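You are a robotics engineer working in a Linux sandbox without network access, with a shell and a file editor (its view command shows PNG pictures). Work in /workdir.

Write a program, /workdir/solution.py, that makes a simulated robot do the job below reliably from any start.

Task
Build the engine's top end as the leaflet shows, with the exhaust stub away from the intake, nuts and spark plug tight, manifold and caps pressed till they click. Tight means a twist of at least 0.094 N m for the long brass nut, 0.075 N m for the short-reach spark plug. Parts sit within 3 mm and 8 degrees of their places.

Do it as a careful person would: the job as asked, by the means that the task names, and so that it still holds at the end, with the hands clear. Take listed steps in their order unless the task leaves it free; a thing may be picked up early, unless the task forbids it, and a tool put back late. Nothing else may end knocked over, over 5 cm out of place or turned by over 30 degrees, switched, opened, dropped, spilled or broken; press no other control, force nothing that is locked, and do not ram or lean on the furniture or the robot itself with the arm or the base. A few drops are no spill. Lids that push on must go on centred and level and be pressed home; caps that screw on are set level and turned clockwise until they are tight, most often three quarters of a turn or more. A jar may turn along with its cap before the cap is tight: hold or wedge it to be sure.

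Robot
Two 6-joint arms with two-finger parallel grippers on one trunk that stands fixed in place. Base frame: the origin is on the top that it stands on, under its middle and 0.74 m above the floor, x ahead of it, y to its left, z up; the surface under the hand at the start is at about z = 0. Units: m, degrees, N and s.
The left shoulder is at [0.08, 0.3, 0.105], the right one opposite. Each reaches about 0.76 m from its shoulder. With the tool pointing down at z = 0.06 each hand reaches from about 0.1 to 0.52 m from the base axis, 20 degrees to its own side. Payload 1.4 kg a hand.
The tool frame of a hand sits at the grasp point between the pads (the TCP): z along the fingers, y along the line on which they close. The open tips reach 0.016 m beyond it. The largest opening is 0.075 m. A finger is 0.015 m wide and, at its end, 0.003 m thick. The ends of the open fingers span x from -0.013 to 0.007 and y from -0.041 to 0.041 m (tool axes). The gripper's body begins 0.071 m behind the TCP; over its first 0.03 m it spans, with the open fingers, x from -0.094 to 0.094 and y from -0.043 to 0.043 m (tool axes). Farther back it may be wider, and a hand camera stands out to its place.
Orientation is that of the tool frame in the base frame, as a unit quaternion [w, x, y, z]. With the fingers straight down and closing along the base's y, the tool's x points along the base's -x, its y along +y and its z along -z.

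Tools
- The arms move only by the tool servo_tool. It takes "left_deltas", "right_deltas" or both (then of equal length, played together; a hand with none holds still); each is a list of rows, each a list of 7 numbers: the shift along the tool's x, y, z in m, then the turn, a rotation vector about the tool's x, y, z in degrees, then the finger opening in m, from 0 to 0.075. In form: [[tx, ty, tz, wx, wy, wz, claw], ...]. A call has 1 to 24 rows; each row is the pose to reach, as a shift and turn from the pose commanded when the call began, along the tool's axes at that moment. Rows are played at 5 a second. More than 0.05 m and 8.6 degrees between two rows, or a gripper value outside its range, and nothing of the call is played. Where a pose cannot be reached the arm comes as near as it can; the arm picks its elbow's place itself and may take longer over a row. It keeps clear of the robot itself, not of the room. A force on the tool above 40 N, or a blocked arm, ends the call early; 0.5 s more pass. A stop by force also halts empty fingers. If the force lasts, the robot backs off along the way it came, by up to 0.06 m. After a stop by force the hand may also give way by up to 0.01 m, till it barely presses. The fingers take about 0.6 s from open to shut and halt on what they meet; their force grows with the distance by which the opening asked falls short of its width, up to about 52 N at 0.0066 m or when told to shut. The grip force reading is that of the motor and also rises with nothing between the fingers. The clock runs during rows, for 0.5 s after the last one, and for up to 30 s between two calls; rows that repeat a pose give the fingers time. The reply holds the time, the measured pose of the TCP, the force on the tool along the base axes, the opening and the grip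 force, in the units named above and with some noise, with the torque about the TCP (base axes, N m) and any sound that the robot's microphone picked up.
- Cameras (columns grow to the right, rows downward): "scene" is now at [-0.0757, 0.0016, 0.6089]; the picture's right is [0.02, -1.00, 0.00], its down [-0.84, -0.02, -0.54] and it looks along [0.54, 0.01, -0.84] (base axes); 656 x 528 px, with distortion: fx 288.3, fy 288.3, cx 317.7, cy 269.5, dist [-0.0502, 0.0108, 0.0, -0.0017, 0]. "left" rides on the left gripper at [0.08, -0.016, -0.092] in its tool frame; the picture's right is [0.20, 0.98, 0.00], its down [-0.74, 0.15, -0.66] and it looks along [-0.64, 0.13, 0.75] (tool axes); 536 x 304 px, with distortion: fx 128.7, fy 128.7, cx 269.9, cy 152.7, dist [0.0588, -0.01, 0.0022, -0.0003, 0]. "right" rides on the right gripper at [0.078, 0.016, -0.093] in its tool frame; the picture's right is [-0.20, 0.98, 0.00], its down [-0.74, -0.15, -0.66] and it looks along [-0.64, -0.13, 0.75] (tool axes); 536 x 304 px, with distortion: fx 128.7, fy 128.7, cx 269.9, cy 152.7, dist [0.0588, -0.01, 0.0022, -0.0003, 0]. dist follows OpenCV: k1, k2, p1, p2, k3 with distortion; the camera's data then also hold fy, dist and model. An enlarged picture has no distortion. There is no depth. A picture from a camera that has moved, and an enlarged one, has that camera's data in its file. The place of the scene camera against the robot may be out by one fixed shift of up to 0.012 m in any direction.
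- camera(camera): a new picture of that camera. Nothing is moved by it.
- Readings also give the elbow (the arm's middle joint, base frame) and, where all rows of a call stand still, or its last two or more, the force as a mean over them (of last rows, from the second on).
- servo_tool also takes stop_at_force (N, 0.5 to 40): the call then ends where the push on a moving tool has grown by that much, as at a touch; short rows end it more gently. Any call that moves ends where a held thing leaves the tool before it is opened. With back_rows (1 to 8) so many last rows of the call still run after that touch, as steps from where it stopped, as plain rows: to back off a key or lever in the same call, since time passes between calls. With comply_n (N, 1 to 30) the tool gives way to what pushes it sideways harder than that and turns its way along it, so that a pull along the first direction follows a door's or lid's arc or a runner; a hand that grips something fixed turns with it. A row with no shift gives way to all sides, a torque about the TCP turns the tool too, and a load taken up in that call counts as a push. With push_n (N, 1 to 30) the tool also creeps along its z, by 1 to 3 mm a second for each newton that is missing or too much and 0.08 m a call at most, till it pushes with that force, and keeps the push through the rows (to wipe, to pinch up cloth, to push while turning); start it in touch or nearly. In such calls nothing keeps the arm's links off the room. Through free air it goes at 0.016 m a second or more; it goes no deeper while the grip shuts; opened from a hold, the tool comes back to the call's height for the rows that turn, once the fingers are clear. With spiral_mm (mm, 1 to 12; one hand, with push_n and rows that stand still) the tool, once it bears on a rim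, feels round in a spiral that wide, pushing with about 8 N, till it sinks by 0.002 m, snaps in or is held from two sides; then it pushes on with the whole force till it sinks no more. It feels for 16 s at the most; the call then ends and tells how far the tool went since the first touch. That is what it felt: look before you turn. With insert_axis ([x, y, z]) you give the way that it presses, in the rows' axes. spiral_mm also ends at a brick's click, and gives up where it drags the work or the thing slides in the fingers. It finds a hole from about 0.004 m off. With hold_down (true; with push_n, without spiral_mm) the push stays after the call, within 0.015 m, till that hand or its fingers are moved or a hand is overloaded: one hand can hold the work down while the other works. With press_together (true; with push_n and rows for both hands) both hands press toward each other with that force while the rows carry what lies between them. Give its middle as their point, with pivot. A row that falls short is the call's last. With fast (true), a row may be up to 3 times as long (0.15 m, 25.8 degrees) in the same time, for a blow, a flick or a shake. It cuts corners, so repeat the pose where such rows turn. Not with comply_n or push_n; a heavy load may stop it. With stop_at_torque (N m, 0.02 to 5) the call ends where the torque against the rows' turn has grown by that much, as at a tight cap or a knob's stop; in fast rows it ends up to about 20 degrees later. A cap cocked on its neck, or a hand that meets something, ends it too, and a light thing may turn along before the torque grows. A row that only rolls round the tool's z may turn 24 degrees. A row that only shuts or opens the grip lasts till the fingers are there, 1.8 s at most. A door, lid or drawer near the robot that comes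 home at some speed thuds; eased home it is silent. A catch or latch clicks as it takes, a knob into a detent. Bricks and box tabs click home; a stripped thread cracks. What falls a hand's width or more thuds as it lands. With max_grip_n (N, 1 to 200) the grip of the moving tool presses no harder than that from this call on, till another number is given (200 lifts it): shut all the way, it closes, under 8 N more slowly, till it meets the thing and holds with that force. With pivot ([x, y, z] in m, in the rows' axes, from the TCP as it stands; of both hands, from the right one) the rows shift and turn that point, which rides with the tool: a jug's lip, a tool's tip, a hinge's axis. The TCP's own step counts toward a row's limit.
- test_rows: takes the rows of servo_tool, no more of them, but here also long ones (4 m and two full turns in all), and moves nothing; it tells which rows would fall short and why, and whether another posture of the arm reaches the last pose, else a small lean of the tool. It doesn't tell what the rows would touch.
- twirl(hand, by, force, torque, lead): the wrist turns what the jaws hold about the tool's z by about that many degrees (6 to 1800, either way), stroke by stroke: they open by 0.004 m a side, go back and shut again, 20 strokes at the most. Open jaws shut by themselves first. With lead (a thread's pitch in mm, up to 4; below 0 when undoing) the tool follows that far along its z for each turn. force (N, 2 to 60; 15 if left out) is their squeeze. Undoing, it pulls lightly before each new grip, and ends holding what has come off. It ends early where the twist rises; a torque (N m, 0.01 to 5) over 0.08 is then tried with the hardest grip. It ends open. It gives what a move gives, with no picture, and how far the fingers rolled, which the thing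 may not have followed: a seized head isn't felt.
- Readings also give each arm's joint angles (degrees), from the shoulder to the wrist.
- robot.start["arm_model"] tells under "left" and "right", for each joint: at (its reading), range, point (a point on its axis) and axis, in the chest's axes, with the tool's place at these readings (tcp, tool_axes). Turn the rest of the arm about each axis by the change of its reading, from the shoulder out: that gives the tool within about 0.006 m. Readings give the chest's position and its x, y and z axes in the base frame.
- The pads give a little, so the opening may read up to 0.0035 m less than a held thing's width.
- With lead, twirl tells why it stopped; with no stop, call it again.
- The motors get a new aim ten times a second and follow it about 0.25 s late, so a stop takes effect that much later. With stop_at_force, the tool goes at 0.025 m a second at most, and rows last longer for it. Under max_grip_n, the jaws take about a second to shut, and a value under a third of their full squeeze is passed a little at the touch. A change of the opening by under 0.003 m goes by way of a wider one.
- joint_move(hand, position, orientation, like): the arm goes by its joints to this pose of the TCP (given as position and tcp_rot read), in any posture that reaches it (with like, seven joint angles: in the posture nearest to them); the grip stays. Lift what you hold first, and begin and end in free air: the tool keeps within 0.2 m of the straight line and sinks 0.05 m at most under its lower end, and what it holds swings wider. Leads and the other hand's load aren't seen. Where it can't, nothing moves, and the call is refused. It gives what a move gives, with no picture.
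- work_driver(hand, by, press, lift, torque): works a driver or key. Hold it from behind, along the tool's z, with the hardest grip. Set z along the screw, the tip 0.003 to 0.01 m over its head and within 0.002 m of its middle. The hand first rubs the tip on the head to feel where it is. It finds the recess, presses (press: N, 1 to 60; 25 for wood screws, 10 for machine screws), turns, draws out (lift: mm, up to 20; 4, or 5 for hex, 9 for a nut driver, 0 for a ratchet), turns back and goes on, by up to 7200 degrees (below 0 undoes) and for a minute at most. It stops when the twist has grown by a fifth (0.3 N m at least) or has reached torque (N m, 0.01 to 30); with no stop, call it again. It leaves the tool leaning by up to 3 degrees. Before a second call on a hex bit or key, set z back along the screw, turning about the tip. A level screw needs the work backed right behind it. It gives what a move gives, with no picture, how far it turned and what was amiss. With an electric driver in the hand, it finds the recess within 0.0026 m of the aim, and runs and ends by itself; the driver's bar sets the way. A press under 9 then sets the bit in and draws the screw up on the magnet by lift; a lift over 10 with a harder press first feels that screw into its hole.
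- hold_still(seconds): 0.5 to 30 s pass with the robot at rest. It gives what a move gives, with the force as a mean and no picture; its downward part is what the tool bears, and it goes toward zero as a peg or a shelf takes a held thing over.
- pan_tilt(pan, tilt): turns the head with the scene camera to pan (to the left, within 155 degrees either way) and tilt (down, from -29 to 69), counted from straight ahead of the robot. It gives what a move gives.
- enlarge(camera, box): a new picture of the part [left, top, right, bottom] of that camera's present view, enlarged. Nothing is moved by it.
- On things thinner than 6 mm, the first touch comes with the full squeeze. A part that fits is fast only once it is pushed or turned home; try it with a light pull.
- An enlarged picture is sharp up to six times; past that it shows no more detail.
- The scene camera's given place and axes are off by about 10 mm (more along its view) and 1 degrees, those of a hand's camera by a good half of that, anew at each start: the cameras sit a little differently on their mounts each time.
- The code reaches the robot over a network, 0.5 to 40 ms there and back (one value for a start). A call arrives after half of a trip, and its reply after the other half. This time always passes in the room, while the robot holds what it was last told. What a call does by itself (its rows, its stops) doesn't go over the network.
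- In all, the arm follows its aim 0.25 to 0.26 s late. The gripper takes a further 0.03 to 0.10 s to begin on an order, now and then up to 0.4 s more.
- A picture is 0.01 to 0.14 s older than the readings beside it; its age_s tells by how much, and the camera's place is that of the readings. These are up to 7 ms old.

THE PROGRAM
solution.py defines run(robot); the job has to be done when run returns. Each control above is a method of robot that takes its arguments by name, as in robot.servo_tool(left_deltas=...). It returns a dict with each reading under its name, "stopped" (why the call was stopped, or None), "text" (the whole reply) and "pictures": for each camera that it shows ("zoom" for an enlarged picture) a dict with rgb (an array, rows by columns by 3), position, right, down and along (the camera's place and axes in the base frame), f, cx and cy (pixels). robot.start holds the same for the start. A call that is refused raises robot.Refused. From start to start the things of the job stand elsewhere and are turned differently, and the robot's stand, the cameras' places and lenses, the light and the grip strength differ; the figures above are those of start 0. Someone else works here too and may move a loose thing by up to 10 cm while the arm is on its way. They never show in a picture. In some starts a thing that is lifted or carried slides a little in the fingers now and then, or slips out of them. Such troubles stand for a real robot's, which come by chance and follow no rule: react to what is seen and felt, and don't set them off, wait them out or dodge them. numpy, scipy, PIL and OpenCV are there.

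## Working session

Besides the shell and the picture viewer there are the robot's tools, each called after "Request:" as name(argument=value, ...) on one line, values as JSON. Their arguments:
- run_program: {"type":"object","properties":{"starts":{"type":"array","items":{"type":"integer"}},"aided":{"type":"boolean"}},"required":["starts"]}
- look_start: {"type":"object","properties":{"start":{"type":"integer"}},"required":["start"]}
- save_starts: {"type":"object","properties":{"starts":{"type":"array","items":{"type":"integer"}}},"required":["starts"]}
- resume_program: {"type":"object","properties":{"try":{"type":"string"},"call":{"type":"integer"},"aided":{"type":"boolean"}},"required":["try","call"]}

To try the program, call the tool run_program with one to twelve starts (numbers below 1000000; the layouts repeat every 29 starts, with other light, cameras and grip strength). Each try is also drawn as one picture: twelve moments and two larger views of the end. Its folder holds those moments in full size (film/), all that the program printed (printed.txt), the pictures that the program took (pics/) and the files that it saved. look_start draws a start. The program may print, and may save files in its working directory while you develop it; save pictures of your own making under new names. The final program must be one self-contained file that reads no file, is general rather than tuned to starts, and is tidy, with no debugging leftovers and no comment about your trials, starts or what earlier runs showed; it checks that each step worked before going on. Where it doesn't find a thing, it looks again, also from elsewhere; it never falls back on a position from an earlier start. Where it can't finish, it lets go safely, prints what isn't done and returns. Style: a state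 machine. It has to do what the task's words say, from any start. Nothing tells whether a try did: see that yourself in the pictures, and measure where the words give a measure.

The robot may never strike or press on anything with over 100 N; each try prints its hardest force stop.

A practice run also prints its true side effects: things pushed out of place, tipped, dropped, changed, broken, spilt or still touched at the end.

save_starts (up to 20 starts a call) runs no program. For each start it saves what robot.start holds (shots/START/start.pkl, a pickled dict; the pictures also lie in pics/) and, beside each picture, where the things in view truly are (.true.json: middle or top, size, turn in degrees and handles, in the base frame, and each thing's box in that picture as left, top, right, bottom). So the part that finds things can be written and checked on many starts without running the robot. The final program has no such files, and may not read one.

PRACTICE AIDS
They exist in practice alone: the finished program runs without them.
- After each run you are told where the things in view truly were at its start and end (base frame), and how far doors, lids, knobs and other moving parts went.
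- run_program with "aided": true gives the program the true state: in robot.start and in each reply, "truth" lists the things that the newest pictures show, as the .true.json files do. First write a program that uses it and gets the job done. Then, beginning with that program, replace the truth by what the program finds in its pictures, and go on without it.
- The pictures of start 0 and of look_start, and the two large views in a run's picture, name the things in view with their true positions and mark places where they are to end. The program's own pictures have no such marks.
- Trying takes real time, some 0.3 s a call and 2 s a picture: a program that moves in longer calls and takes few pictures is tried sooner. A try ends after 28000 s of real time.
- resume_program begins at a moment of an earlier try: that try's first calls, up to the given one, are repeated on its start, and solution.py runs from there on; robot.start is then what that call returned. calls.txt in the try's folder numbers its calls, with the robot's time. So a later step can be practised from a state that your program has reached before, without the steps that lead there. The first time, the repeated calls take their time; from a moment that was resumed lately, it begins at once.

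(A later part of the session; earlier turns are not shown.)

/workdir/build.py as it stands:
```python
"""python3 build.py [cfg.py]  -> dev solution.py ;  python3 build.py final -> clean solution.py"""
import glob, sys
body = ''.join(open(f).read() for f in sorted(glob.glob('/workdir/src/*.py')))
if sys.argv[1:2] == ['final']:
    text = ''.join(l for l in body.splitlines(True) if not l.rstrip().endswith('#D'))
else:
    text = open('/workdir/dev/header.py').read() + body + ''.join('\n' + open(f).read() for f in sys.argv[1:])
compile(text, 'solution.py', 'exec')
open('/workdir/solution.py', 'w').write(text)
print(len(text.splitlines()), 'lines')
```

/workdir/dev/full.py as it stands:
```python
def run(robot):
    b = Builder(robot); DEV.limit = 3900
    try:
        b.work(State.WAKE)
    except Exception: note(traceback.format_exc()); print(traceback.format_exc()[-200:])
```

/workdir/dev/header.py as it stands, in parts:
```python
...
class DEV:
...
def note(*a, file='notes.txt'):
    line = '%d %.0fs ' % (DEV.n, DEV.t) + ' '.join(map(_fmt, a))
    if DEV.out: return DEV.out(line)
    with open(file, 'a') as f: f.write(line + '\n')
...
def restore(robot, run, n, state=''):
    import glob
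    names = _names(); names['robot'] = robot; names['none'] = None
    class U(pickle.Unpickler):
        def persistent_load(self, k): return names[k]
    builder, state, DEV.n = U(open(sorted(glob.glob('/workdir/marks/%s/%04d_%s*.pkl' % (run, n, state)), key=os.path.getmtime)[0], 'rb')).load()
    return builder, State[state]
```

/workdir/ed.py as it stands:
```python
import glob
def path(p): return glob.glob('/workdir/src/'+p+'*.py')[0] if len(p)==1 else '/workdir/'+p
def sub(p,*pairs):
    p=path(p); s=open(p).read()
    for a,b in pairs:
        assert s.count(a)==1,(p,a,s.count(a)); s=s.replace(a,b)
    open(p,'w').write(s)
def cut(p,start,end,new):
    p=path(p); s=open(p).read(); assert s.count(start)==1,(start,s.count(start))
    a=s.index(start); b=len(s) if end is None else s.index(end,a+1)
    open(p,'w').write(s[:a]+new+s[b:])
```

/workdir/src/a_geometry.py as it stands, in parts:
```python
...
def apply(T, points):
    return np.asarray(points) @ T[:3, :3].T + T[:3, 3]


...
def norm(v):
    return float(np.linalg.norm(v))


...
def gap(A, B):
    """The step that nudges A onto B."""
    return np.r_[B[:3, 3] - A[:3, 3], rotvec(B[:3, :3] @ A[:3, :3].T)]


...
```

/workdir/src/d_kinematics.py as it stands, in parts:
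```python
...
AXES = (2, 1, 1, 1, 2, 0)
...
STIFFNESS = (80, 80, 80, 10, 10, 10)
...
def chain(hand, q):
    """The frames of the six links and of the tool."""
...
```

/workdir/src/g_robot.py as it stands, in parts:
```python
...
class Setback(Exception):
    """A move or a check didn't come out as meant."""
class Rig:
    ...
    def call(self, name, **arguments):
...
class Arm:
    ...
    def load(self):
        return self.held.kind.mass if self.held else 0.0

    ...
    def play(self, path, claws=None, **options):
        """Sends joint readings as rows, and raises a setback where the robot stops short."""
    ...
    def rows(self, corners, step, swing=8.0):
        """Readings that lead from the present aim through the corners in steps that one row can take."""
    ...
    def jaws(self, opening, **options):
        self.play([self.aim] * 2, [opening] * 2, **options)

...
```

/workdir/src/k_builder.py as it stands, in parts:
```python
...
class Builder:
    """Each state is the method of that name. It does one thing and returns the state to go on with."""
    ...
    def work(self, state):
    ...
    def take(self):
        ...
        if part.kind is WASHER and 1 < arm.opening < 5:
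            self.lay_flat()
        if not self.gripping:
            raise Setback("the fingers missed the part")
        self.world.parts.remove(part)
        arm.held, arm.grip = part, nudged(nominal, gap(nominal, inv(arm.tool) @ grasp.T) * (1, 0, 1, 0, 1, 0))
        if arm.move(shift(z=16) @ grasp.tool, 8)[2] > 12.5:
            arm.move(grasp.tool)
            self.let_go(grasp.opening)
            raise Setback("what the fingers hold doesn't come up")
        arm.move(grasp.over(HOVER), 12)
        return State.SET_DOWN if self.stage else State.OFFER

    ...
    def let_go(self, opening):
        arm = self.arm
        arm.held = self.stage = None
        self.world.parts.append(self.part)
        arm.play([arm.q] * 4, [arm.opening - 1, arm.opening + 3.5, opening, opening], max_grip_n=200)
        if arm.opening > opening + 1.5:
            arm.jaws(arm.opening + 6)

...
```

View /workdir/runs/028_start9/pics/000_scene.png

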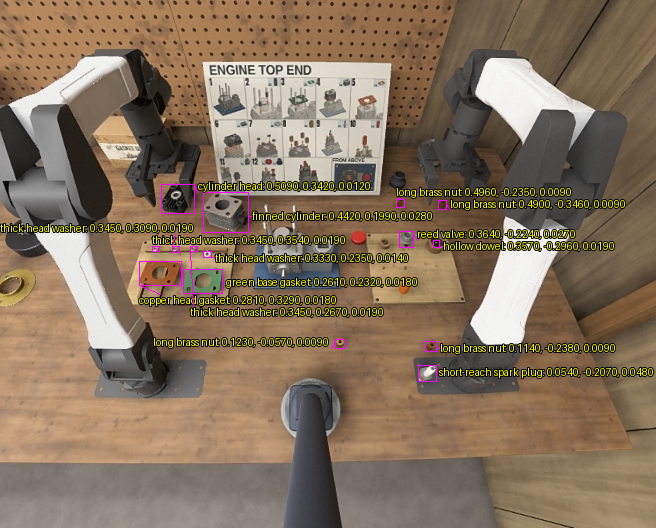

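```bash
cd /workdir && grep EXP runs/027_start38/notes.txt | cut -c1-200; grep EXP runs/026_start38/notes.txt | cut -c1-200 | head -40; ls runs/025_start38/pics | tr '\n' ' '; ls marks/025_start38 | tr '\n' ' '
```

```text
82 160s EXP rock y [3.20 0.87 0.63 0.32 11.0 0.79] [-5.70 -1.50 0.50] [-0.11 -0.37 0.06] 10.90
83 162s EXP rock y [4.31 0.96 1.00 0.20 12.4 0.21] [-2.10 -2.30 0.90] [-0.09 -0.31 0.03] 11.20
84 163s EXP rest [2.76 -0.69 1.59 -0.19 12.8 0.12] [2.80 1.00 4.50] [-0.02 -0.10 0.06] 11.60
85 163s EXP truth [([0.055, -0.208, 0.048], 13.0, 3)]
86 166s EXP rock y+up [2.87 0.78 4.86 0.96 12.4 -0.26] [-3.00 -2.00 -14.8] [0.08 -0.35 -0.09] 11.20
87 168s EXP rock y+up [3.44 1.24 8.23 -0.32 12.5 -0.15] [-4.10 -5.90 -20.5] [0.20 -0.30 -0.08] 10.50
88 169s EXP rest [3.61 0.14 7.61 -0.57 12.5 0.18] [1.60 -3.30 3.20] [0.24 0.14 0.06] 10.50
89 169s EXP truth [([0.056, -0.208, 0.048], 13.0, 4)]
90 171s EXP push x [7.03 -2.41 7.55 -0.92 -0.78 0.34] [-14.3 -4.50 0.60] [0.15 0.49 0.00] 10.50
91 172s EXP push x [7.18 -2.79 7.89 -0.05 0.91 0.11] [-16.7 -4.00 0.10] [0.11 0.43 -0.01] 10.50
92 174s EXP rest [2.85 -2.02 7.74 0.27 2.42 0.15] [-2.30 -1.70 -3.80] [0.34 0.22 -0.03] 10.50
93 174s EXP truth [([0.056, -0.208, 0.048], 13.0, 4)]
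94 175s EXP push -x [-1.72 2.06 7.82 1.31 2.61 0.62] [14.3 -2.70 -2.40] [0.43 -0.08 -0.03] 10.50
95 176s EXP push -x [-1.35 2.40 7.28 0.70 0.95 0.99] [14.6 -3.00 -4.50] [0.51 -0.04 -0.03] 10.50
96 178s EXP rest [0.95 -0.38 7.45 -0.33 0.32 1.36] [3.40 -2.80 -4.30] [0.38 0.23 0.02] 10.50
97 178s EXP truth [([0.056, -0.209, 0.048], 13.0, 3)]
99 179s EXP stopped in row 3 (right hand): the force on the tool passed its limit at 46 N (the readings are from after the stop); the commanded pose is now the measured one
99 179s EXP up [2.49 -1.07 7.51 -0.12 2.70 1.06] [-0.10 0.20 -5.90] [0.33 0.26 0.00] 10.50
100 181s EXP up [2.19 -0.48 9.71 0.95 4.02 0.03] [-3.50 2.90 -33.8] [0.37 -0.18 -0.10] 10.50
101 182s EXP rest [2.99 -1.24 8.41 0.91 3.69 0.33] [3.30 -1.80 6.10] [0.22 0.21 0.13] 10.50
102 182s EXP truth [([0.056, -0.209, 0.048], 13.0, 5)]
103 184s EXP side [6.55 1.81 7.46 0.86 0.05 0.12] [0.40 -14.3 -0.60] [0.13 0.05 -0.05] 10.50
104 185s EXP side [6.95 2.26 7.53 0.14 1.45 -0.15] [-3.20 -12.5 -3.50] [0.04 -0.05 -0.13] 10.50
105 187s EXP rest [4.05 -1.27 7.93 -0.82 2.41 -0.05] [1.70 -4.90 -4.40] [0.36 0.24 0.06] 10.50
106 187s EXP truth [([0.056, -0.209, 0.048], 13.0, 5)]
107 189s EXP side+rock [9.39 2.34 7.23 0.54 10.9 0.28] [-0.50 -8.90 -0.10] [-0.11 -0.10 -0.01] 10.50
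108 191s EXP side+rock [10.8 3.07 7.75 0.05 12.4 -0.04] [-1.20 -12.3 0.40] [-0.04 -0.04 -0.03] 10.50
109 193s EXP rest [7.46 -0.31 8.84 -0.60 13.4 0.26] [1.40 -1.40 1.80] [0.30 0.12 -0.02] 10.50
110 193s EXP truth [([0.057, -0.209, 0.048], 13.0, 4)]
112 196s EXP stopped in row 11 (right hand): the arm was blocked; the commanded pose is now the measured one
112 196s EXP side [4.98 -0.71 9.21 0.15 1.49 0.11] [0.60 0.80 2.80] [0.19 0.23 -0.06] 10.50
114 200s EXP stopped in row 11 (right hand): the arm was blocked; the commanded pose is now the measured one
114 200s EXP side [4.56 -1.42 9.01 -0.04 -0.33 0.34] [-0.20 -0.80 -5.20] [0.35 0.27 -0.01] 10.50
115 200s EXP rest [4.20 -0.65 8.99 0.14 -0.26 0.29] [0.90 -0.40 -4.90] [0.27 0.27 0.03] 10.50
116 200s EXP truth [([0.057, -0.21, 0.048], 13.0, 4)]
82 162s EXP twist+side [4.90 6.31 -0.06 1.17 -1.85 23.6] [3.20 -9.00 -5.60] [0.28 0.30 -0.19] 10.90
84 165s EXP stopped in row 7 (right hand): the held thing left the tool; the commanded pose is now the measured one
84 165s EXP twist+side [9.92 33.0 3.89 7.16 -1.43 -3.06] [-1.00 -0.80 -0.80] [-0.01 -0.03 -0.04] 0.00
85 165s EXP truth [([0.055, -0.208, 0.048], 13.0, 3)]
000_left.json 000_left.png 000_right.json 000_right.png 000_scene.json 000_scene.png 003_zoom.json 003_zoom.png 005_zoom.json 005_zoom.png 007_zoom.json 007_zoom.png 012_zoom.json 012_zoom.png 014_zoom.json 014_zoom.png 016_zoom.json 016_zoom.png 020_scene.json 020_scene.png 021_zoom.json 021_zoom.png 022_zoom.json 022_zoom.png 023_zoom.json 023_zoom.png 024_zoom.json 024_zoom.png 025_zoom.json 025_zoom.png 026_zoom.json 026_zoom.png 027_zoom.json 027_zoom.png 028_zoom.json 028_zoom.png 029_zoom.json 029_zoom.png 030_zoom.json 030_zoom.png 031_zoom.json 031_zoom.png 032_zoom.json 032_zoom.png 033_zoom.json 033_zoom.png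 034_zoom.json 034_zoom.png 037_zoom.json 037_zoom.png 039_zoom.json 039_zoom.png 043_zoom.json 043_zoom.png 046_zoom.json 046_zoom.png 050_zoom.json 050_zoom.png 051_zoom.json 051_zoom.png 052_zoom.json 052_zoom.png 056_zoom.json 056_zoom.png 057_zoom.json 057_zoom.png 058_zoom.json 058_zoom.png 061_zoom.json 061_zoom.png 062_zoom.json 062_zoom.png 063_zoom.json 063_zoom.png 067_zoom.json 067_zoom.png 071_zoom.json 071_zoom.png 074_zoom.json 074_zoom.png 087_zoom.json 087_zoom.png 103_zoom.json 103_zoom.png 118_zoom.json 118_zoom.png 120_zoom.json 120_zoom.png 124_zoom.json 124_zoom.png 139_zoom.json 139_zoom.png 151_zoom.json 151_zoom.png 153_zoom.json 153_zoom.png 0000_WAKE.pkl 0019.jpg 0020.jpg 0020_SURVEY.pkl 0021.jpg 0022.jpg 0023.jpg 0024.jpg 0025.jpg 0026.jpg 0027.jpg 0028.jpg 0029.jpg 0030.jpg 0031.jpg 0032.jpg 0034.jpg 0036.jpg 0039.jpg 0041.jpg 0042_SEARCH.pkl 0044.jpg 0046.jpg 0046_SEARCH.pkl 0051.jpg 0051_SEARCH.pkl 0055.jpg 0055_SEARCH.pkl 0058.jpg 0058_APPROACH.pkl 0058_CHOOSE.pkl 0058_SEARCH.pkl 0061.jpg 0061_APPROACH.pkl 0061_TAKE.pkl 0063.jpg 0063_TAKE.pkl 0067_RECOVER.pkl 0068_APPROACH.pkl 0068_CHOOSE.pkl 0073.jpg 0073_TAKE.pkl 0082_RECOVER.pkl 0083_APPROACH.pkl 0083_CHOOSE.pkl 0086.jpg 0086_TAKE.pkl 0095_RECOVER.pkl 0096_APPROACH.pkl 0096_CHOOSE.pkl 0099.jpg 0101.jpg 0101_APPROACH.pkl 0101_TAKE.pkl 0104.jpg 0104_TAKE.pkl 0112_RECOVER.pkl 0113_APPROACH.pkl 0113_CHOOSE.pkl 0117.jpg 0117_TAKE.pkl 0124_RECOVER.pkl 0125_APPROACH.pkl 0125_CHOOSE.pkl 0127.jpg 0129.jpg 
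```

```bash
cd /workdir && cat > dev/cfg.py <<'EOF'
DEV.limit = 1200
def pushed(arm, q, F):
    f = chain(arm.hand, q); p = apply(f[-1], (0, 0, 12))
    tau = np.array([np.cross(f[j][:3, AXES[j]], p - f[j][:3, 3]) @ F for j in range(6)]) / 1000
    return q + np.degrees(tau / STIFFNESS)
def run(robot):
    b, st = restore(robot, '025_start38', 73, 'TAKE')
    def exp(self, opening):
        arm = self.arm; T0 = arm.tool
        def say(tag):
            r = self.rig.readings; note('EXP', tag, gap(T0, arm.tool), np.array(r['right_contact_force']), np.array(r['right_ft_torque']), arm.opening)
        def look():
            self.rig.call('camera', camera='right'); note('EXP truth', [(t['centre'], t['yaw'], t['tilt']) for t in DEV.truth if 'plug' in t['name']])
        arm.jaws(0, max_grip_n=200)
        look()
        for tag, F in (('up', (0, 0, 27)), ('-x', (-20, 0, 0)), ('+y', (0, 15, 0)), ('+x', (20, 0, 0))):
            for k in range(2):
                try:
                    arm.play(arm.rows([pushed(arm, arm.q, np.array(F, float))], 20, 6))
                    say(tag)
                    self.rig.call('hold_still', seconds=30)
                except Setback as e: note('EXP', e)
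                say(tag); look()
                if norm(gap(T0, arm.tool)[:3]) > 35 or arm.opening < 3: raise SystemExit
            arm.play(arm.rows([arm.q], 20)); say('rest')
        raise SystemExit
    Builder.let_go = exp
    try: b.work(st)
    except SystemExit: pass
EOF
python3 build.py dev/cfg.py; grep -n "" runs/025_start38/calls.txt | sed -n 70,78p | cut -c1-150; head -5 runs/027_start38/calls.txt | cut -c1-150; python3 - <<'EOF'
import json,glob
for s in (9,10):
    for f in glob.glob(f'/workdir/shots/{s}/pics/*scene*.true.json'):
        d=json.load(open(f))
        L=d if isinstance(d,list) else d.get('things',d)
        print(s,[t for t in L if 'plug' in t['name'] and 'spark' in t['name']])
EOF
```

```text
2729 lines
70:70 145.9 s servo_tool
71:71 146.6 s servo_tool
72:72 150.7 s servo_tool
73:73 150.7 s enlarge
74:74 154.4 s servo_tool
75:75 155.2 s servo_tool
76:76 156.0 s servo_tool
77:77 157.1 s servo_tool
78:78 157.8 s servo_tool
1 1.4 s servo_tool
2 2.3 s servo_tool
3 2.3 s enlarge
4 3.5 s servo_tool
5 3.5 s enlarge
9 [{'name': 'short-reach spark plug', 'centre': [0.054, -0.207, 0.048], 'size': [0.021, 0.024, 0.068], 'yaw': 14.0, 'tilt': 4, 'foot_top_z': [0.013, 0.083], 'box': [418, 365, 436, 381]}]
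10 [{'name': 'short-reach spark plug', 'centre': [0.063, -0.206, 0.048], 'size': [0.021, 0.024, 0.068], 'yaw': 89.0, 'tilt': 3, 'foot_top_z': [0.014, 0.083], 'box': [443, 356, 461, 374]}]
```

```bash
cd /workdir && cat dev/header.py; cat src/g_robot.py
```

```text
import os
os.environ['OMP_NUM_THREADS'] = '1'; os.environ['OPENBLAS_NUM_THREADS'] = '1'
import pickle, time, re, traceback, io
import numpy as np, cv2
class DEV:
    n = 0; t = 0.0; marks = 0; cpu = time.process_time(); wall = time.time(); truth = None
    m = re.search(r'start(\d+)', os.getcwd()); start = int(m.group(1)) if m else -1
    out = None; limit = 1500
def _fmt(a):
    if isinstance(a, np.ndarray) or isinstance(a, (list, tuple)) and len(a) and isinstance(a[0], (float, np.floating)):
        return '[' + ' '.join('%.1f' % x if abs(x) >= 10 else '%.2f' % x for x in np.ravel(a)) + ']'
    return '%.2f' % a if isinstance(a, (float, np.floating)) else str(a)
def note(*a, file='notes.txt'):
    line = '%d %.0fs ' % (DEV.n, DEV.t) + ' '.join(map(_fmt, a))
    if DEV.out: return DEV.out(line)
    with open(file, 'a') as f: f.write(line + '\n')
KNOWN = ('time', 'left_', 'right_', 'chest', 'head', 'left joints allow', 'right joints allow')
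def called(name, args, r):
    DEV.n += 1; DEV.marks = 0; DEV.t = r.get('time', DEV.t)
    if r.get('pictures'): DEV.truth = r.get('truth')
    h = 'left' if 'left_deltas' in args else 'right'
    if 'time' in r:
        extra = [l for l in r['text'].split('\n') if not l.startswith(KNOWN + ('heard',))]
        keys = {k: v for k, v in r.items() if not k.startswith(KNOWN + ('text', 'pictures', 'truth')) and v and k != 'stops so far' and not k.startswith('stopped in')}
        note(name, h, len(args.get(h + '_deltas', [])), {k: v for k, v in args.items() if 'deltas' not in k}, 1000 * np.array(r[h + '_position']), 'F', np.array(r[h + '_contact_force']),
             'M', np.array(r[h + '_ft_torque']), 'w', 1000 * r[h + '_grip_width'], r[h + '_grasp_force'], 'wall %d cpu %d' % (time.time() - DEV.wall, time.process_time() - DEV.cpu), file='log.txt')
        if keys: note('!!', keys)
def mark(view, points, tag=''):
    if DEV.out: return
    k = 2
    if getattr(view, '_im', None) is None:
        view._im = cv2.resize(view.rgb[:, :, ::-1], None, fx=k, fy=k, interpolation=cv2.INTER_CUBIC); view._k = 0
    col = [(0, 255, 0), (0, 0, 255), (255, 0, 255), (255, 255, 0)][view._k % 4]; view._k += 1
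    for u, v in (view.project(points) + 0.5) * k - 0.5:
        if 0 <= u < k * view.width - 1 and 0 <= v < k * view.height - 1: view._im[int(v):int(v) + 2, int(u):int(u) + 2] = col
    cv2.putText(view._im, str(view.number), (4, 22), 0, 0.8, (255, 255, 255), 2)
    os.makedirs('/workdir/marks/' + os.path.basename(os.getcwd()), exist_ok=True)
    cv2.imwrite('/workdir/marks/%s/%04d.jpg' % (os.path.basename(os.getcwd()), view.number), view._im, [1, 90])
TRUE = {'dowel': 'hollow', 'nut': 'long', 'washer': 'thick', 'base gasket': 'green', 'head gasket': 'copper', 'cylinder': 'finned', 'head': 'cylinder', 'suppressor cap': 'orange', 'reed valve': 'reed', 'spark plug': 'short', 'manifold': 'intake', 'red cap': 'red'}
def mark_part(views, kind, T):
    ts = [(apply(DEV.world.base, 1000 * np.array(t['centre'])) - apply(T, kind.middle), t) for t in DEV.truth or [] if t['name'].startswith(TRUE[kind.name])]
    if ts:
        d, t = min(ts, key=lambda e: norm(e[0])); note('   truth-est', d, 'z', 1000 * np.array(t['foot_top_z']), 'tilt', t['tilt'], 'yaw', t['yaw'])
    for view in views: mark(view, apply(T, outline(kind.shape, T, view.eye, [b for b in view.near if b[0] is not kind.shape], most=260)[0]))
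def _names():
    g = globals(); d = {k: v for k, v in g.items() if isinstance(v, (Kind, Shape)) or isinstance(v, type) and v.__module__ == Kind.__module__}
    d.update({'step%d' % i: s for i, s in enumerate(STEPS)}); return d
def snapshot(builder, state):
    DEV.world = builder.world
    if time.time() - DEV.wall > DEV.limit or os.path.exists('/workdir/STOP'): raise TimeoutError('dev limit')
    note('==', state.name, builder.todo[0].kind.name if builder.todo else '')
    ids = {id(v): k for k, v in _names().items()}; ids[id(builder.rig.robot)] = 'robot'
    class P(pickle.Pickler):
        def persistent_id(self, o): return 'none' if isinstance(o, np.ndarray) and o.nbytes > 400000 else ids.get(id(o))
    d = '/workdir/marks/' + os.path.basename(os.getcwd()); os.makedirs(d, exist_ok=True)
    with open('%s/%04d_%s.pkl' % (d, DEV.n, state.name), 'wb') as f: P(f).dump((builder, state.name, DEV.n))
def restore(robot, run, n, state=''):
    import glob
    names = _names(); names['robot'] = robot; names['none'] = None
    class U(pickle.Unpickler):
        def persistent_load(self, k): return names[k]
    builder, state, DEV.n = U(open(sorted(glob.glob('/workdir/marks/%s/%04d_%s*.pkl' % (run, n, state)), key=os.path.getmtime)[0], 'rb')).load()
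    return builder, State[state]


# ---------------------------------------------------------------- the robot

PARKED = np.array([0.0, -45, 25, 35, 0, 0])
READY = np.array([0.0, -5, 0, 70, 0, 0])


class Setback(Exception):
    """A move or a check didn't come out as meant."""


class Rig:
    """The robot with its latest readings, its two arms and its scene camera."""

    def __init__(self, robot, world):
        self.robot, self.world, self.readings = robot, world, robot.start
        self.lenses = {name: View(picture) for name, picture in robot.start["pictures"].items()}
        self.heard = []
        self.arms = [Arm(self, hand) for hand in SIDE]

    def call(self, name, **arguments):
        try:
            reply = getattr(self.robot, name)(**arguments)
        except self.robot.Refused as refusal:
            raise Setback(f"{name} was refused: {refusal}") from refusal
        called(name, arguments, reply)  #D
        if "time" in reply:
            self.readings = reply
        self.heard += re.findall("[a-z]+", str(reply.get("heard", "")))
        return reply

    def enlarge(self, camera, pixel, f):
        """A picture with about that focal length round a pixel of the camera's whole view."""
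        lens = self.lenses[camera]
        size = np.array([lens.width, lens.height], float)
        half = size / 2 / min(max(f / lens.f, 1.0), 6.0)
        middle = np.clip(pixel, half, size - half)
        box = np.r_[middle - half, middle + half].tolist()
        view = View(self.call("enlarge", camera=camera, box=box)["pictures"]["zoom"])
        view.number = DEV.n  #D
        return view

    def park(self):
        for arm in self.arms:
            arm.park()

    def onlookers(self, arm, point, reach):
        """Pictures of what is within reach of a point of the engine from the scene camera and from the idle hand."""
        views = [self.scene(self.scene_pixel(point), 2200)]
        anchor(self.world, views[0], self.head_pose)
        arm.other.watch()
        views.append(arm.other.look(point, 38000 / reach))
        return views

    def stands(self):
        base = self.world.base
        return [(POLE, base)] + [(PEDESTAL, base @ shift(*foot(hand)[:2])) for hand in SIDE]

    def head_pose(self):
        return self.world.base @ self.world.calibration.head(self.lenses["scene"].read)

    def scene(self, pixel, f):
        view = self.enlarge("scene", pixel, f)
        view.T = self.head_pose()
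        view.near = self.stands() + [body for arm in self.arms for body in arm.bodies()]
        return view

    def scene_pixel(self, point):
        return self.lenses["scene"].pixels(apply(inv(self.head_pose()), point))


class Arm:
    """One arm: its readings, the pose that it was last told, its camera and the part in its fingers."""

    def __init__(self, rig, hand):
        self.rig, self.hand, self.world = rig, hand, rig.world
        self.q = self.aim = self.sent = joints(hand, self._read())
        self.adrift = self.watching = False
        self.claw, self.trim = self.opening, np.zeros(3)
        self.given_mount = self.mount = inv(self._read()) @ rig.lenses[hand].read
        self.held = self.grip = None

    def _read(self):
        w, *v = self.rig.readings[self.hand + "_tcp_rot"]
        R = rot(unit(np.array(v, float)) * 2 * math.degrees(math.atan2(norm(v), w)))
        return pose(R, 1000 * np.array(self.rig.readings[self.hand + "_position"]))

    def _arrive(self, T, aims):
        q = joints(self.hand, T)
        self.world.calibration.moved(self.hand, aims + np.linspace(self.q - aims[0], q - aims[-1], len(aims)))
        self.q = q

    @property
    def other(self):
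        return next(arm for arm in self.rig.arms if arm is not self)

    @property
    def opening(self):
        return 1000 * self.rig.readings[self.hand + "_grip_width"]

    @property
    def load(self):
        return self.held.kind.mass if self.held else 0.0

    @property
    def carried(self):
        return apply(self.grip, self.held.kind.skin) if self.held else None

    def frames(self, q):
        return self.world.calibration.frames(self.hand, q, self.load)

    def reading(self, T):
        return self.world.calibration.reading(self.hand, T, self.load)

    @property
    def tool(self):
        return self.frames(self.q)[-1]

    def camera_pose(self):
        return self.tool @ self.mount

    def bodies(self):
        frames = self.frames(self.q)
        return [(LIMB, frames[1]), (LIMB, frames[2] @ turn(1, 76)), (WRIST, frames[-1]),
                (LENS, frames[-1] @ self.mount), (fingers(self.opening), frames[-1]),
                *([(self.held.kind.shape, frames[-1] @ self.grip)] if self.held else [])]

    def look(self, point, f):
        pixel = self.rig.lenses[self.hand].pixels(apply(inv(self.camera_pose()), point))
        view = self.rig.enlarge(self.hand, pixel, f)
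        self._arrive(view.read @ inv(self.given_mount), [self.aim] * 2)
        view.T, view.wood = self.camera_pose(), self.rig.lenses[self.hand].wood
        own = [body for body in self.bodies() if body[0] not in (WRIST, LENS)]
        view.near = self.rig.stands() + self.other.bodies() + own
        return view

    # -- moving

    def deflection(self, q, weight):
        """How far a weight (kg) in the hand bends the soft joints."""
        frames = chain(self.hand, q)
        return np.degrees((burden(frames, weight) - burden(frames, 0)) / STIFFNESS)

    def _deltas(self, path, claws):
        """The rows for readings, with turns that run on steadily past half a turn."""
        back, rows, turned = inv(chain(self.hand, self.sent)[-1]), [], np.zeros(3)
        for q, claw in zip(path, claws):
            D = back @ chain(self.hand, q)[-1]
            turned = min(rotvec(D), rotvec(D) - 360 * unit(rotvec(D)), key=lambda each: norm(each - turned))
            rows.append(np.r_[D[:3, 3] / 1000, turned, np.clip(claw / 1000, 0, 0.075)].tolist())
        return {self.hand + "_deltas": rows}

    def play(self, path, claws=None, **options):
        """Sends joint readings as rows, and raises a setback where the robot stops short."""
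        claws, self.watching = [self.claw] * len(path) if claws is None else claws, False
        for first in range(0, len(path), 24):
            aims = [self.aim, *path[first:first + 24]]
            braced = [np.clip(q - self.deflection(q, self.load), *np.add(LIMITS, [[-1.5], [1.5]])) for q in aims[1:]]
            deltas = self._deltas(braced, claws[first:])
            self.aim, self.sent, self.claw = aims[-1], braced[-1], claws[first + len(braced) - 1]
            try:
                reply = self.rig.call("servo_tool", **deltas, **options)
                self._arrive(self._read(), aims)
                if reply["stopped"] or "out of reach" in reply["text"]:
                    raise Setback(reply["stopped"] or "a pose is out of reach")
            except Setback:
                self.steady()
                raise

    def steady(self):
        """Tells the robot to stay where it is, so that what it aims at is known again after a stop."""
        self.aim = self.sent = self.q
        T = chain(self.hand, self.q)[-1]
        half = math.radians(norm(rotvec(T))) / 2
        try:
            self.rig.call("joint_move", hand=self.hand, position=(T[:3, 3] / 1000).tolist(),
                          orientation=[math.cos(half), *(math.sin(half) * unit(rotvec(T))).tolist()])
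            self._arrive(self._read(), [self.aim] * 2)
            self.adrift = False
        except Setback as setback:
            note("not steadied", setback)  #D
            self.adrift = True

    def rows(self, corners, step, swing=8.0):
        """Readings that lead from the present aim through the corners in steps that one row can take."""
        path = []
        for a, b in zip([self.aim, *corners], corners):
            poses = [chain(self.hand, a + share * (b - a))[-1] for share in np.linspace(0, 1, 7)]
            moves = np.array([gap(A, B) for A, B in zip(poses, poses[1:])])
            size = max(np.linalg.norm(moves[:, :3], axis=1).max() / step, np.linalg.norm(moves[:, 3:], axis=1).max() / swing)
            count = int(6 * size) + 1
            path += [a + (b - a) * (k + 1) / count for k in range(count)]
        return path

    def travel(self, goal, claw=None):
        """Goes to joint readings by a way that is clear of everything."""
        if self.adrift:
            self.steady()
        if claw is not None and claw < self.opening - 3 and berth(self.hand, goal, self.opening) < 30:
            self.jaws(claw)
        alone = not self.other.watching or goal is PARKED
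        corners = route(self, goal, alone)
        if not corners and not alone:
            self.other.park()
            corners = route(self, goal, True)
        if not corners:
            raise Setback("there is no clear way")
        path = self.rows(corners, 45.0)
        last = path[-2] if len(path) > 1 else self.aim
        self.claw, self.trim = self.claw if claw is None else claw, np.zeros(3)
        self.play(path[:-1] + [0.4 * last + 0.6 * goal, 0.1 * last + 0.9 * goal, goal])
        if norm(gap(self.tool, self.frames(goal)[-1])[:3]) > 15:
            self.steady()
            raise Setback("the arm didn't get where it was sent")

    def told(self, T):
        """The readings to ask for so that the tool comes to a pose."""
        q = self.reading(shift(*self.trim) @ T)
        if leeway(q) < -1.5:
            raise Setback("a pose is out of reach")
        return q

    def bearing(self, T, force):
        """The readings to ask for so that the tool, held up at a pose, presses down with that force (N)."""
        q = self.told(T)
        return q + self.deflection(q, force / 9.81)

    def move(self, T, step=20.0, **options):
        """Goes straight to a pose, slowing toward the end. Gives what is left of the way."""
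        start = shift(*-self.trim) @ self.frames(self.aim)[-1]
        way = gap(start, T)
        count = int(max(norm(way[:3]) / step, norm(way[3:]) / 5) + 1.4)
        shares = 1 - np.linspace(1, 0, count + 1)[1:] ** 1.5
        self.play([self.told(nudged(start, share * way)) for share in shares], **options)
        return gap(self.tool, T)[:3]

    def settle(self, T, sideways=0.6, upright=1.0, tries=5, step=20.0):
        """Goes to a pose in free air and makes up for the joints' friction."""
        for _ in range(tries):
            left = self.move(T, step)
            if norm(left[:2]) < sideways and abs(left[2]) < upright:
                break
            self.trim = np.clip(self.trim + 0.7 * left, -8, 8)
        note("settled", _ + 1, left, "trim", self.trim)  #D
        return left

    def jaws(self, opening, **options):
        self.play([self.aim] * 2, [opening] * 2, **options)

    def park(self):
        if np.abs(self.aim - PARKED).max() > 3:
            self.travel(PARKED)

    def make_way(self, point):
        """Folds the arm away, unless it is watching the engine from well beside that point."""
        if not self.watching or SIDE[self.hand] * (self.tool[1, 3] - point[1]) < 190:
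            self.park()

    def watch(self):
        """Holds the camera beside the engine."""
        if not self.watching:
            side = SIDE[self.hand]
            self.travel(self.told(shift(40, 240 * side - 20, 170) @ turn(2, -50 * side) @ turn(1, -45) @ DOWN), 20)
            anchor(self.world, self.look((0, -15, 90), 330), self.camera_pose)
            self.watching = True
```

Request:
resume_program(try="025_start38", call=73, aided=true)

```text
start 38: the program ran to its end; ended at 416 s after 36 calls; force stops 0; side effects: te plug is still touched; picture: runs/029_start38/film.png
truly, at the start (base frame, m): hollow dowel middle [0.357, -0.296, 0.019], turned 29.0 degrees; hollow dowel middle [0.4, 0.063, 0.01], turned -35.0 degrees; green base gasket middle [0.261, 0.232, 0.018], turned -88.0 degrees; finned cylinder middle [0.442, 0.199, 0.028], turned 68.0 degrees; copper head gasket middle [0.281, 0.329, 0.018], turned -95.0 degrees; cylinder head middle [0.509, 0.342, 0.012], turned -12.0 degrees; thick head washer middle [0.345, 0.354, 0.019], turned -91.0 degrees; thick head washer middle [0.345, 0.309, 0.019], turned -90.0 degrees; thick head washer middle [0.345, 0.267, 0.019], turned -92.0 degrees; thick head washer middle [0.333, 0.235, 0.014], turned -88.0 degrees; reed valve middle [0.364, -0.224, 0.027], turned -161.0 degrees; long brass nut middle [0.114, -0.238, 0.009], turned -138.0 degrees; long brass nut middle [0.496, -0.235, 0.009], turned 6.0 degrees; long brass nut middle [0.49, -0.346, 0.009], turned -37.0 degrees; long brass nut middle [0.123, -0.057, 0.009], turned -11.0 degrees; short-reach spark plug middle [0.054, -0.207, 0.048], turned 14.0 degrees
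truly, at the end (base frame, m): hollow dowel middle [0.357, -0.296, 0.019], turned 29.0 degrees; green base gasket middle [0.261, 0.232, 0.018], turned -88.0 degrees; finned cylinder middle [0.442, 0.199, 0.028], turned 68.0 degrees; copper head gasket middle [0.281, 0.329, 0.018], turned -95.0 degrees; cylinder head middle [0.509, 0.342, 0.012], turned -12.0 degrees; thick head washer middle [0.345, 0.354, 0.019], turned -91.0 degrees; thick head washer middle [0.345, 0.309, 0.019], turned -90.0 degrees; thick head washer middle [0.345, 0.267, 0.019], turned -92.0 degrees; thick head washer middle [0.333, 0.235, 0.014], turned -88.0 degrees; reed valve middle [0.364, -0.224, 0.027], turned -161.0 degrees; long brass nut middle [0.114, -0.238, 0.009], turned -138.0 degrees; long brass nut middle [0.496, -0.235, 0.009], turned 6.0 degrees; long brass nut middle [0.49, -0.346, 0.009], turned -37.0 degrees; long brass nut middle [0.123, -0.057, 0.009], turned -11.0 degrees; short-reach spark plug middle [0.066, -0.22, 0.048], turned 12.0 degrees; orange suppressor cap middle [0.24, -0.202, 0.031], turned -171.0 degrees
```

```bash
cd /workdir && grep EXP runs/029_start38/notes.txt | cut -c1-200
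```

```text
81 158s EXP truth [([0.055, -0.208, 0.048], 13.0, 4)]
82 159s EXP up [-0.37 -0.23 1.07 0.25 0.12 0.33] [0.90 -3.90 -27.5] [0.61 0.31 -0.20] 10.90
83 190s EXP up [-0.37 -0.23 1.07 0.25 0.12 0.33] [2.90 -1.70 -19.8] [0.43 0.38 -0.04] 10.50
84 190s EXP truth [([0.056, -0.209, 0.048], 13.0, 5)]
85 190s EXP up [0.46 -1.41 4.99 0.19 -0.16 0.87] [3.50 -4.20 -29.5] [0.53 0.21 0.01] 10.50
86 221s EXP up [0.46 -1.41 4.99 0.19 -0.16 0.87] [4.50 -3.00 -14.0] [0.36 0.13 -0.03] 10.50
87 221s EXP truth [([0.058, -0.211, 0.048], 12.0, 4)]
88 222s EXP rest [2.60 -4.12 7.30 -0.04 -0.83 1.01] [2.10 -0.20 8.30] [0.19 0.20 -0.10] 10.50
89 223s EXP -x [-1.80 -1.29 7.37 0.42 0.49 0.94] [15.3 -1.30 -3.00] [0.52 -0.11 0.01] 10.50
90 254s EXP -x [-1.80 -1.29 7.37 0.42 0.49 0.94] [15.9 -0.20 -6.40] [0.58 0.02 -0.05] 10.50
91 254s EXP truth [([0.059, -0.212, 0.048], 12.0, 4)]
92 254s EXP -x [-1.66 -3.11 5.61 0.10 0.30 1.85] [15.1 -2.20 -1.80] [0.53 -0.36 -0.13] 10.50
93 285s EXP -x [-1.66 -3.11 5.61 0.10 0.30 1.85] [17.3 -2.90 -1.10] [0.62 0.10 -0.05] 10.50
94 285s EXP truth [([0.06, -0.214, 0.048], 12.0, 4)]
95 286s EXP rest [3.16 -8.14 4.75 -1.77 -1.19 2.47] [-0.10 -4.00 -6.80] [0.39 0.24 -0.16] 10.50
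96 288s EXP +y [7.48 -5.55 3.90 -1.16 -2.24 2.63] [-0.30 -17.1 -3.60] [0.30 0.14 -0.15] 10.50
97 318s EXP +y [7.48 -5.55 3.90 -1.16 -2.24 2.63] [0.90 -14.9 -8.60] [0.27 0.19 -0.15] 10.90
98 318s EXP truth [([0.061, -0.216, 0.048], 12.0, 5)]
99 319s EXP +y [9.65 -6.33 3.14 -1.35 -2.98 2.55] [1.10 -16.9 -1.90] [0.33 0.33 -0.13] 10.90
100 350s EXP +y [9.65 -6.33 3.14 -1.35 -2.98 2.55] [2.00 -16.8 0.30] [0.27 0.34 -0.13] 10.90
101 350s EXP truth [([0.063, -0.217, 0.048], 12.0, 4)]
102 352s EXP rest [7.78 -10.3 3.22 -2.31 -2.18 2.48] [-0.90 -3.90 -1.60] [0.45 0.40 -0.16] 10.90
103 353s EXP +x [11.2 -13.4 3.83 -3.14 -2.96 2.61] [-16.5 -5.40 1.80] [0.26 0.48 -0.12] 10.90
104 383s EXP +x [11.2 -13.4 3.83 -3.14 -2.96 2.61] [-13.4 -2.10 0.30] [0.32 0.71 -0.05] 10.90
105 383s EXP truth [([0.064, -0.218, 0.048], 12.0, 3)]
106 384s EXP +x [13.1 -14.3 4.00 -3.32 -3.31 2.87] [-14.7 -1.50 -1.00] [0.32 0.76 -0.07] 10.90
107 415s EXP +x [13.1 -14.3 4.00 -3.32 -3.31 2.87] [-14.3 -1.40 2.30] [0.39 0.69 -0.07] 10.90
108 415s EXP truth [([0.066, -0.22, 0.048], 12.0, 3)]
109 416s EXP rest [11.5 -12.7 3.45 -2.78 -2.44 3.11] [0.30 -1.70 -5.20] [0.43 0.37 -0.09] 10.90
```

```bash
cd /workdir && cat > tmp/e.py <<'EOF'
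from ed import *
sub('k', ('''            self.let_go(grasp.opening)
            raise Setback("what the fingers hold doesn't come up")''', '''            self.let_go(grasp.opening)
            self.setbacks += ["the part is stuck fast"] * (self.PATIENCE // 3)
            raise Setback("what the fingers hold doesn't come up")'''))
EOF
PYTHONPATH=. python3 tmp/e.py && python3 build.py dev/full.py && cp -r src src_030
```

```text
2706 lines
```

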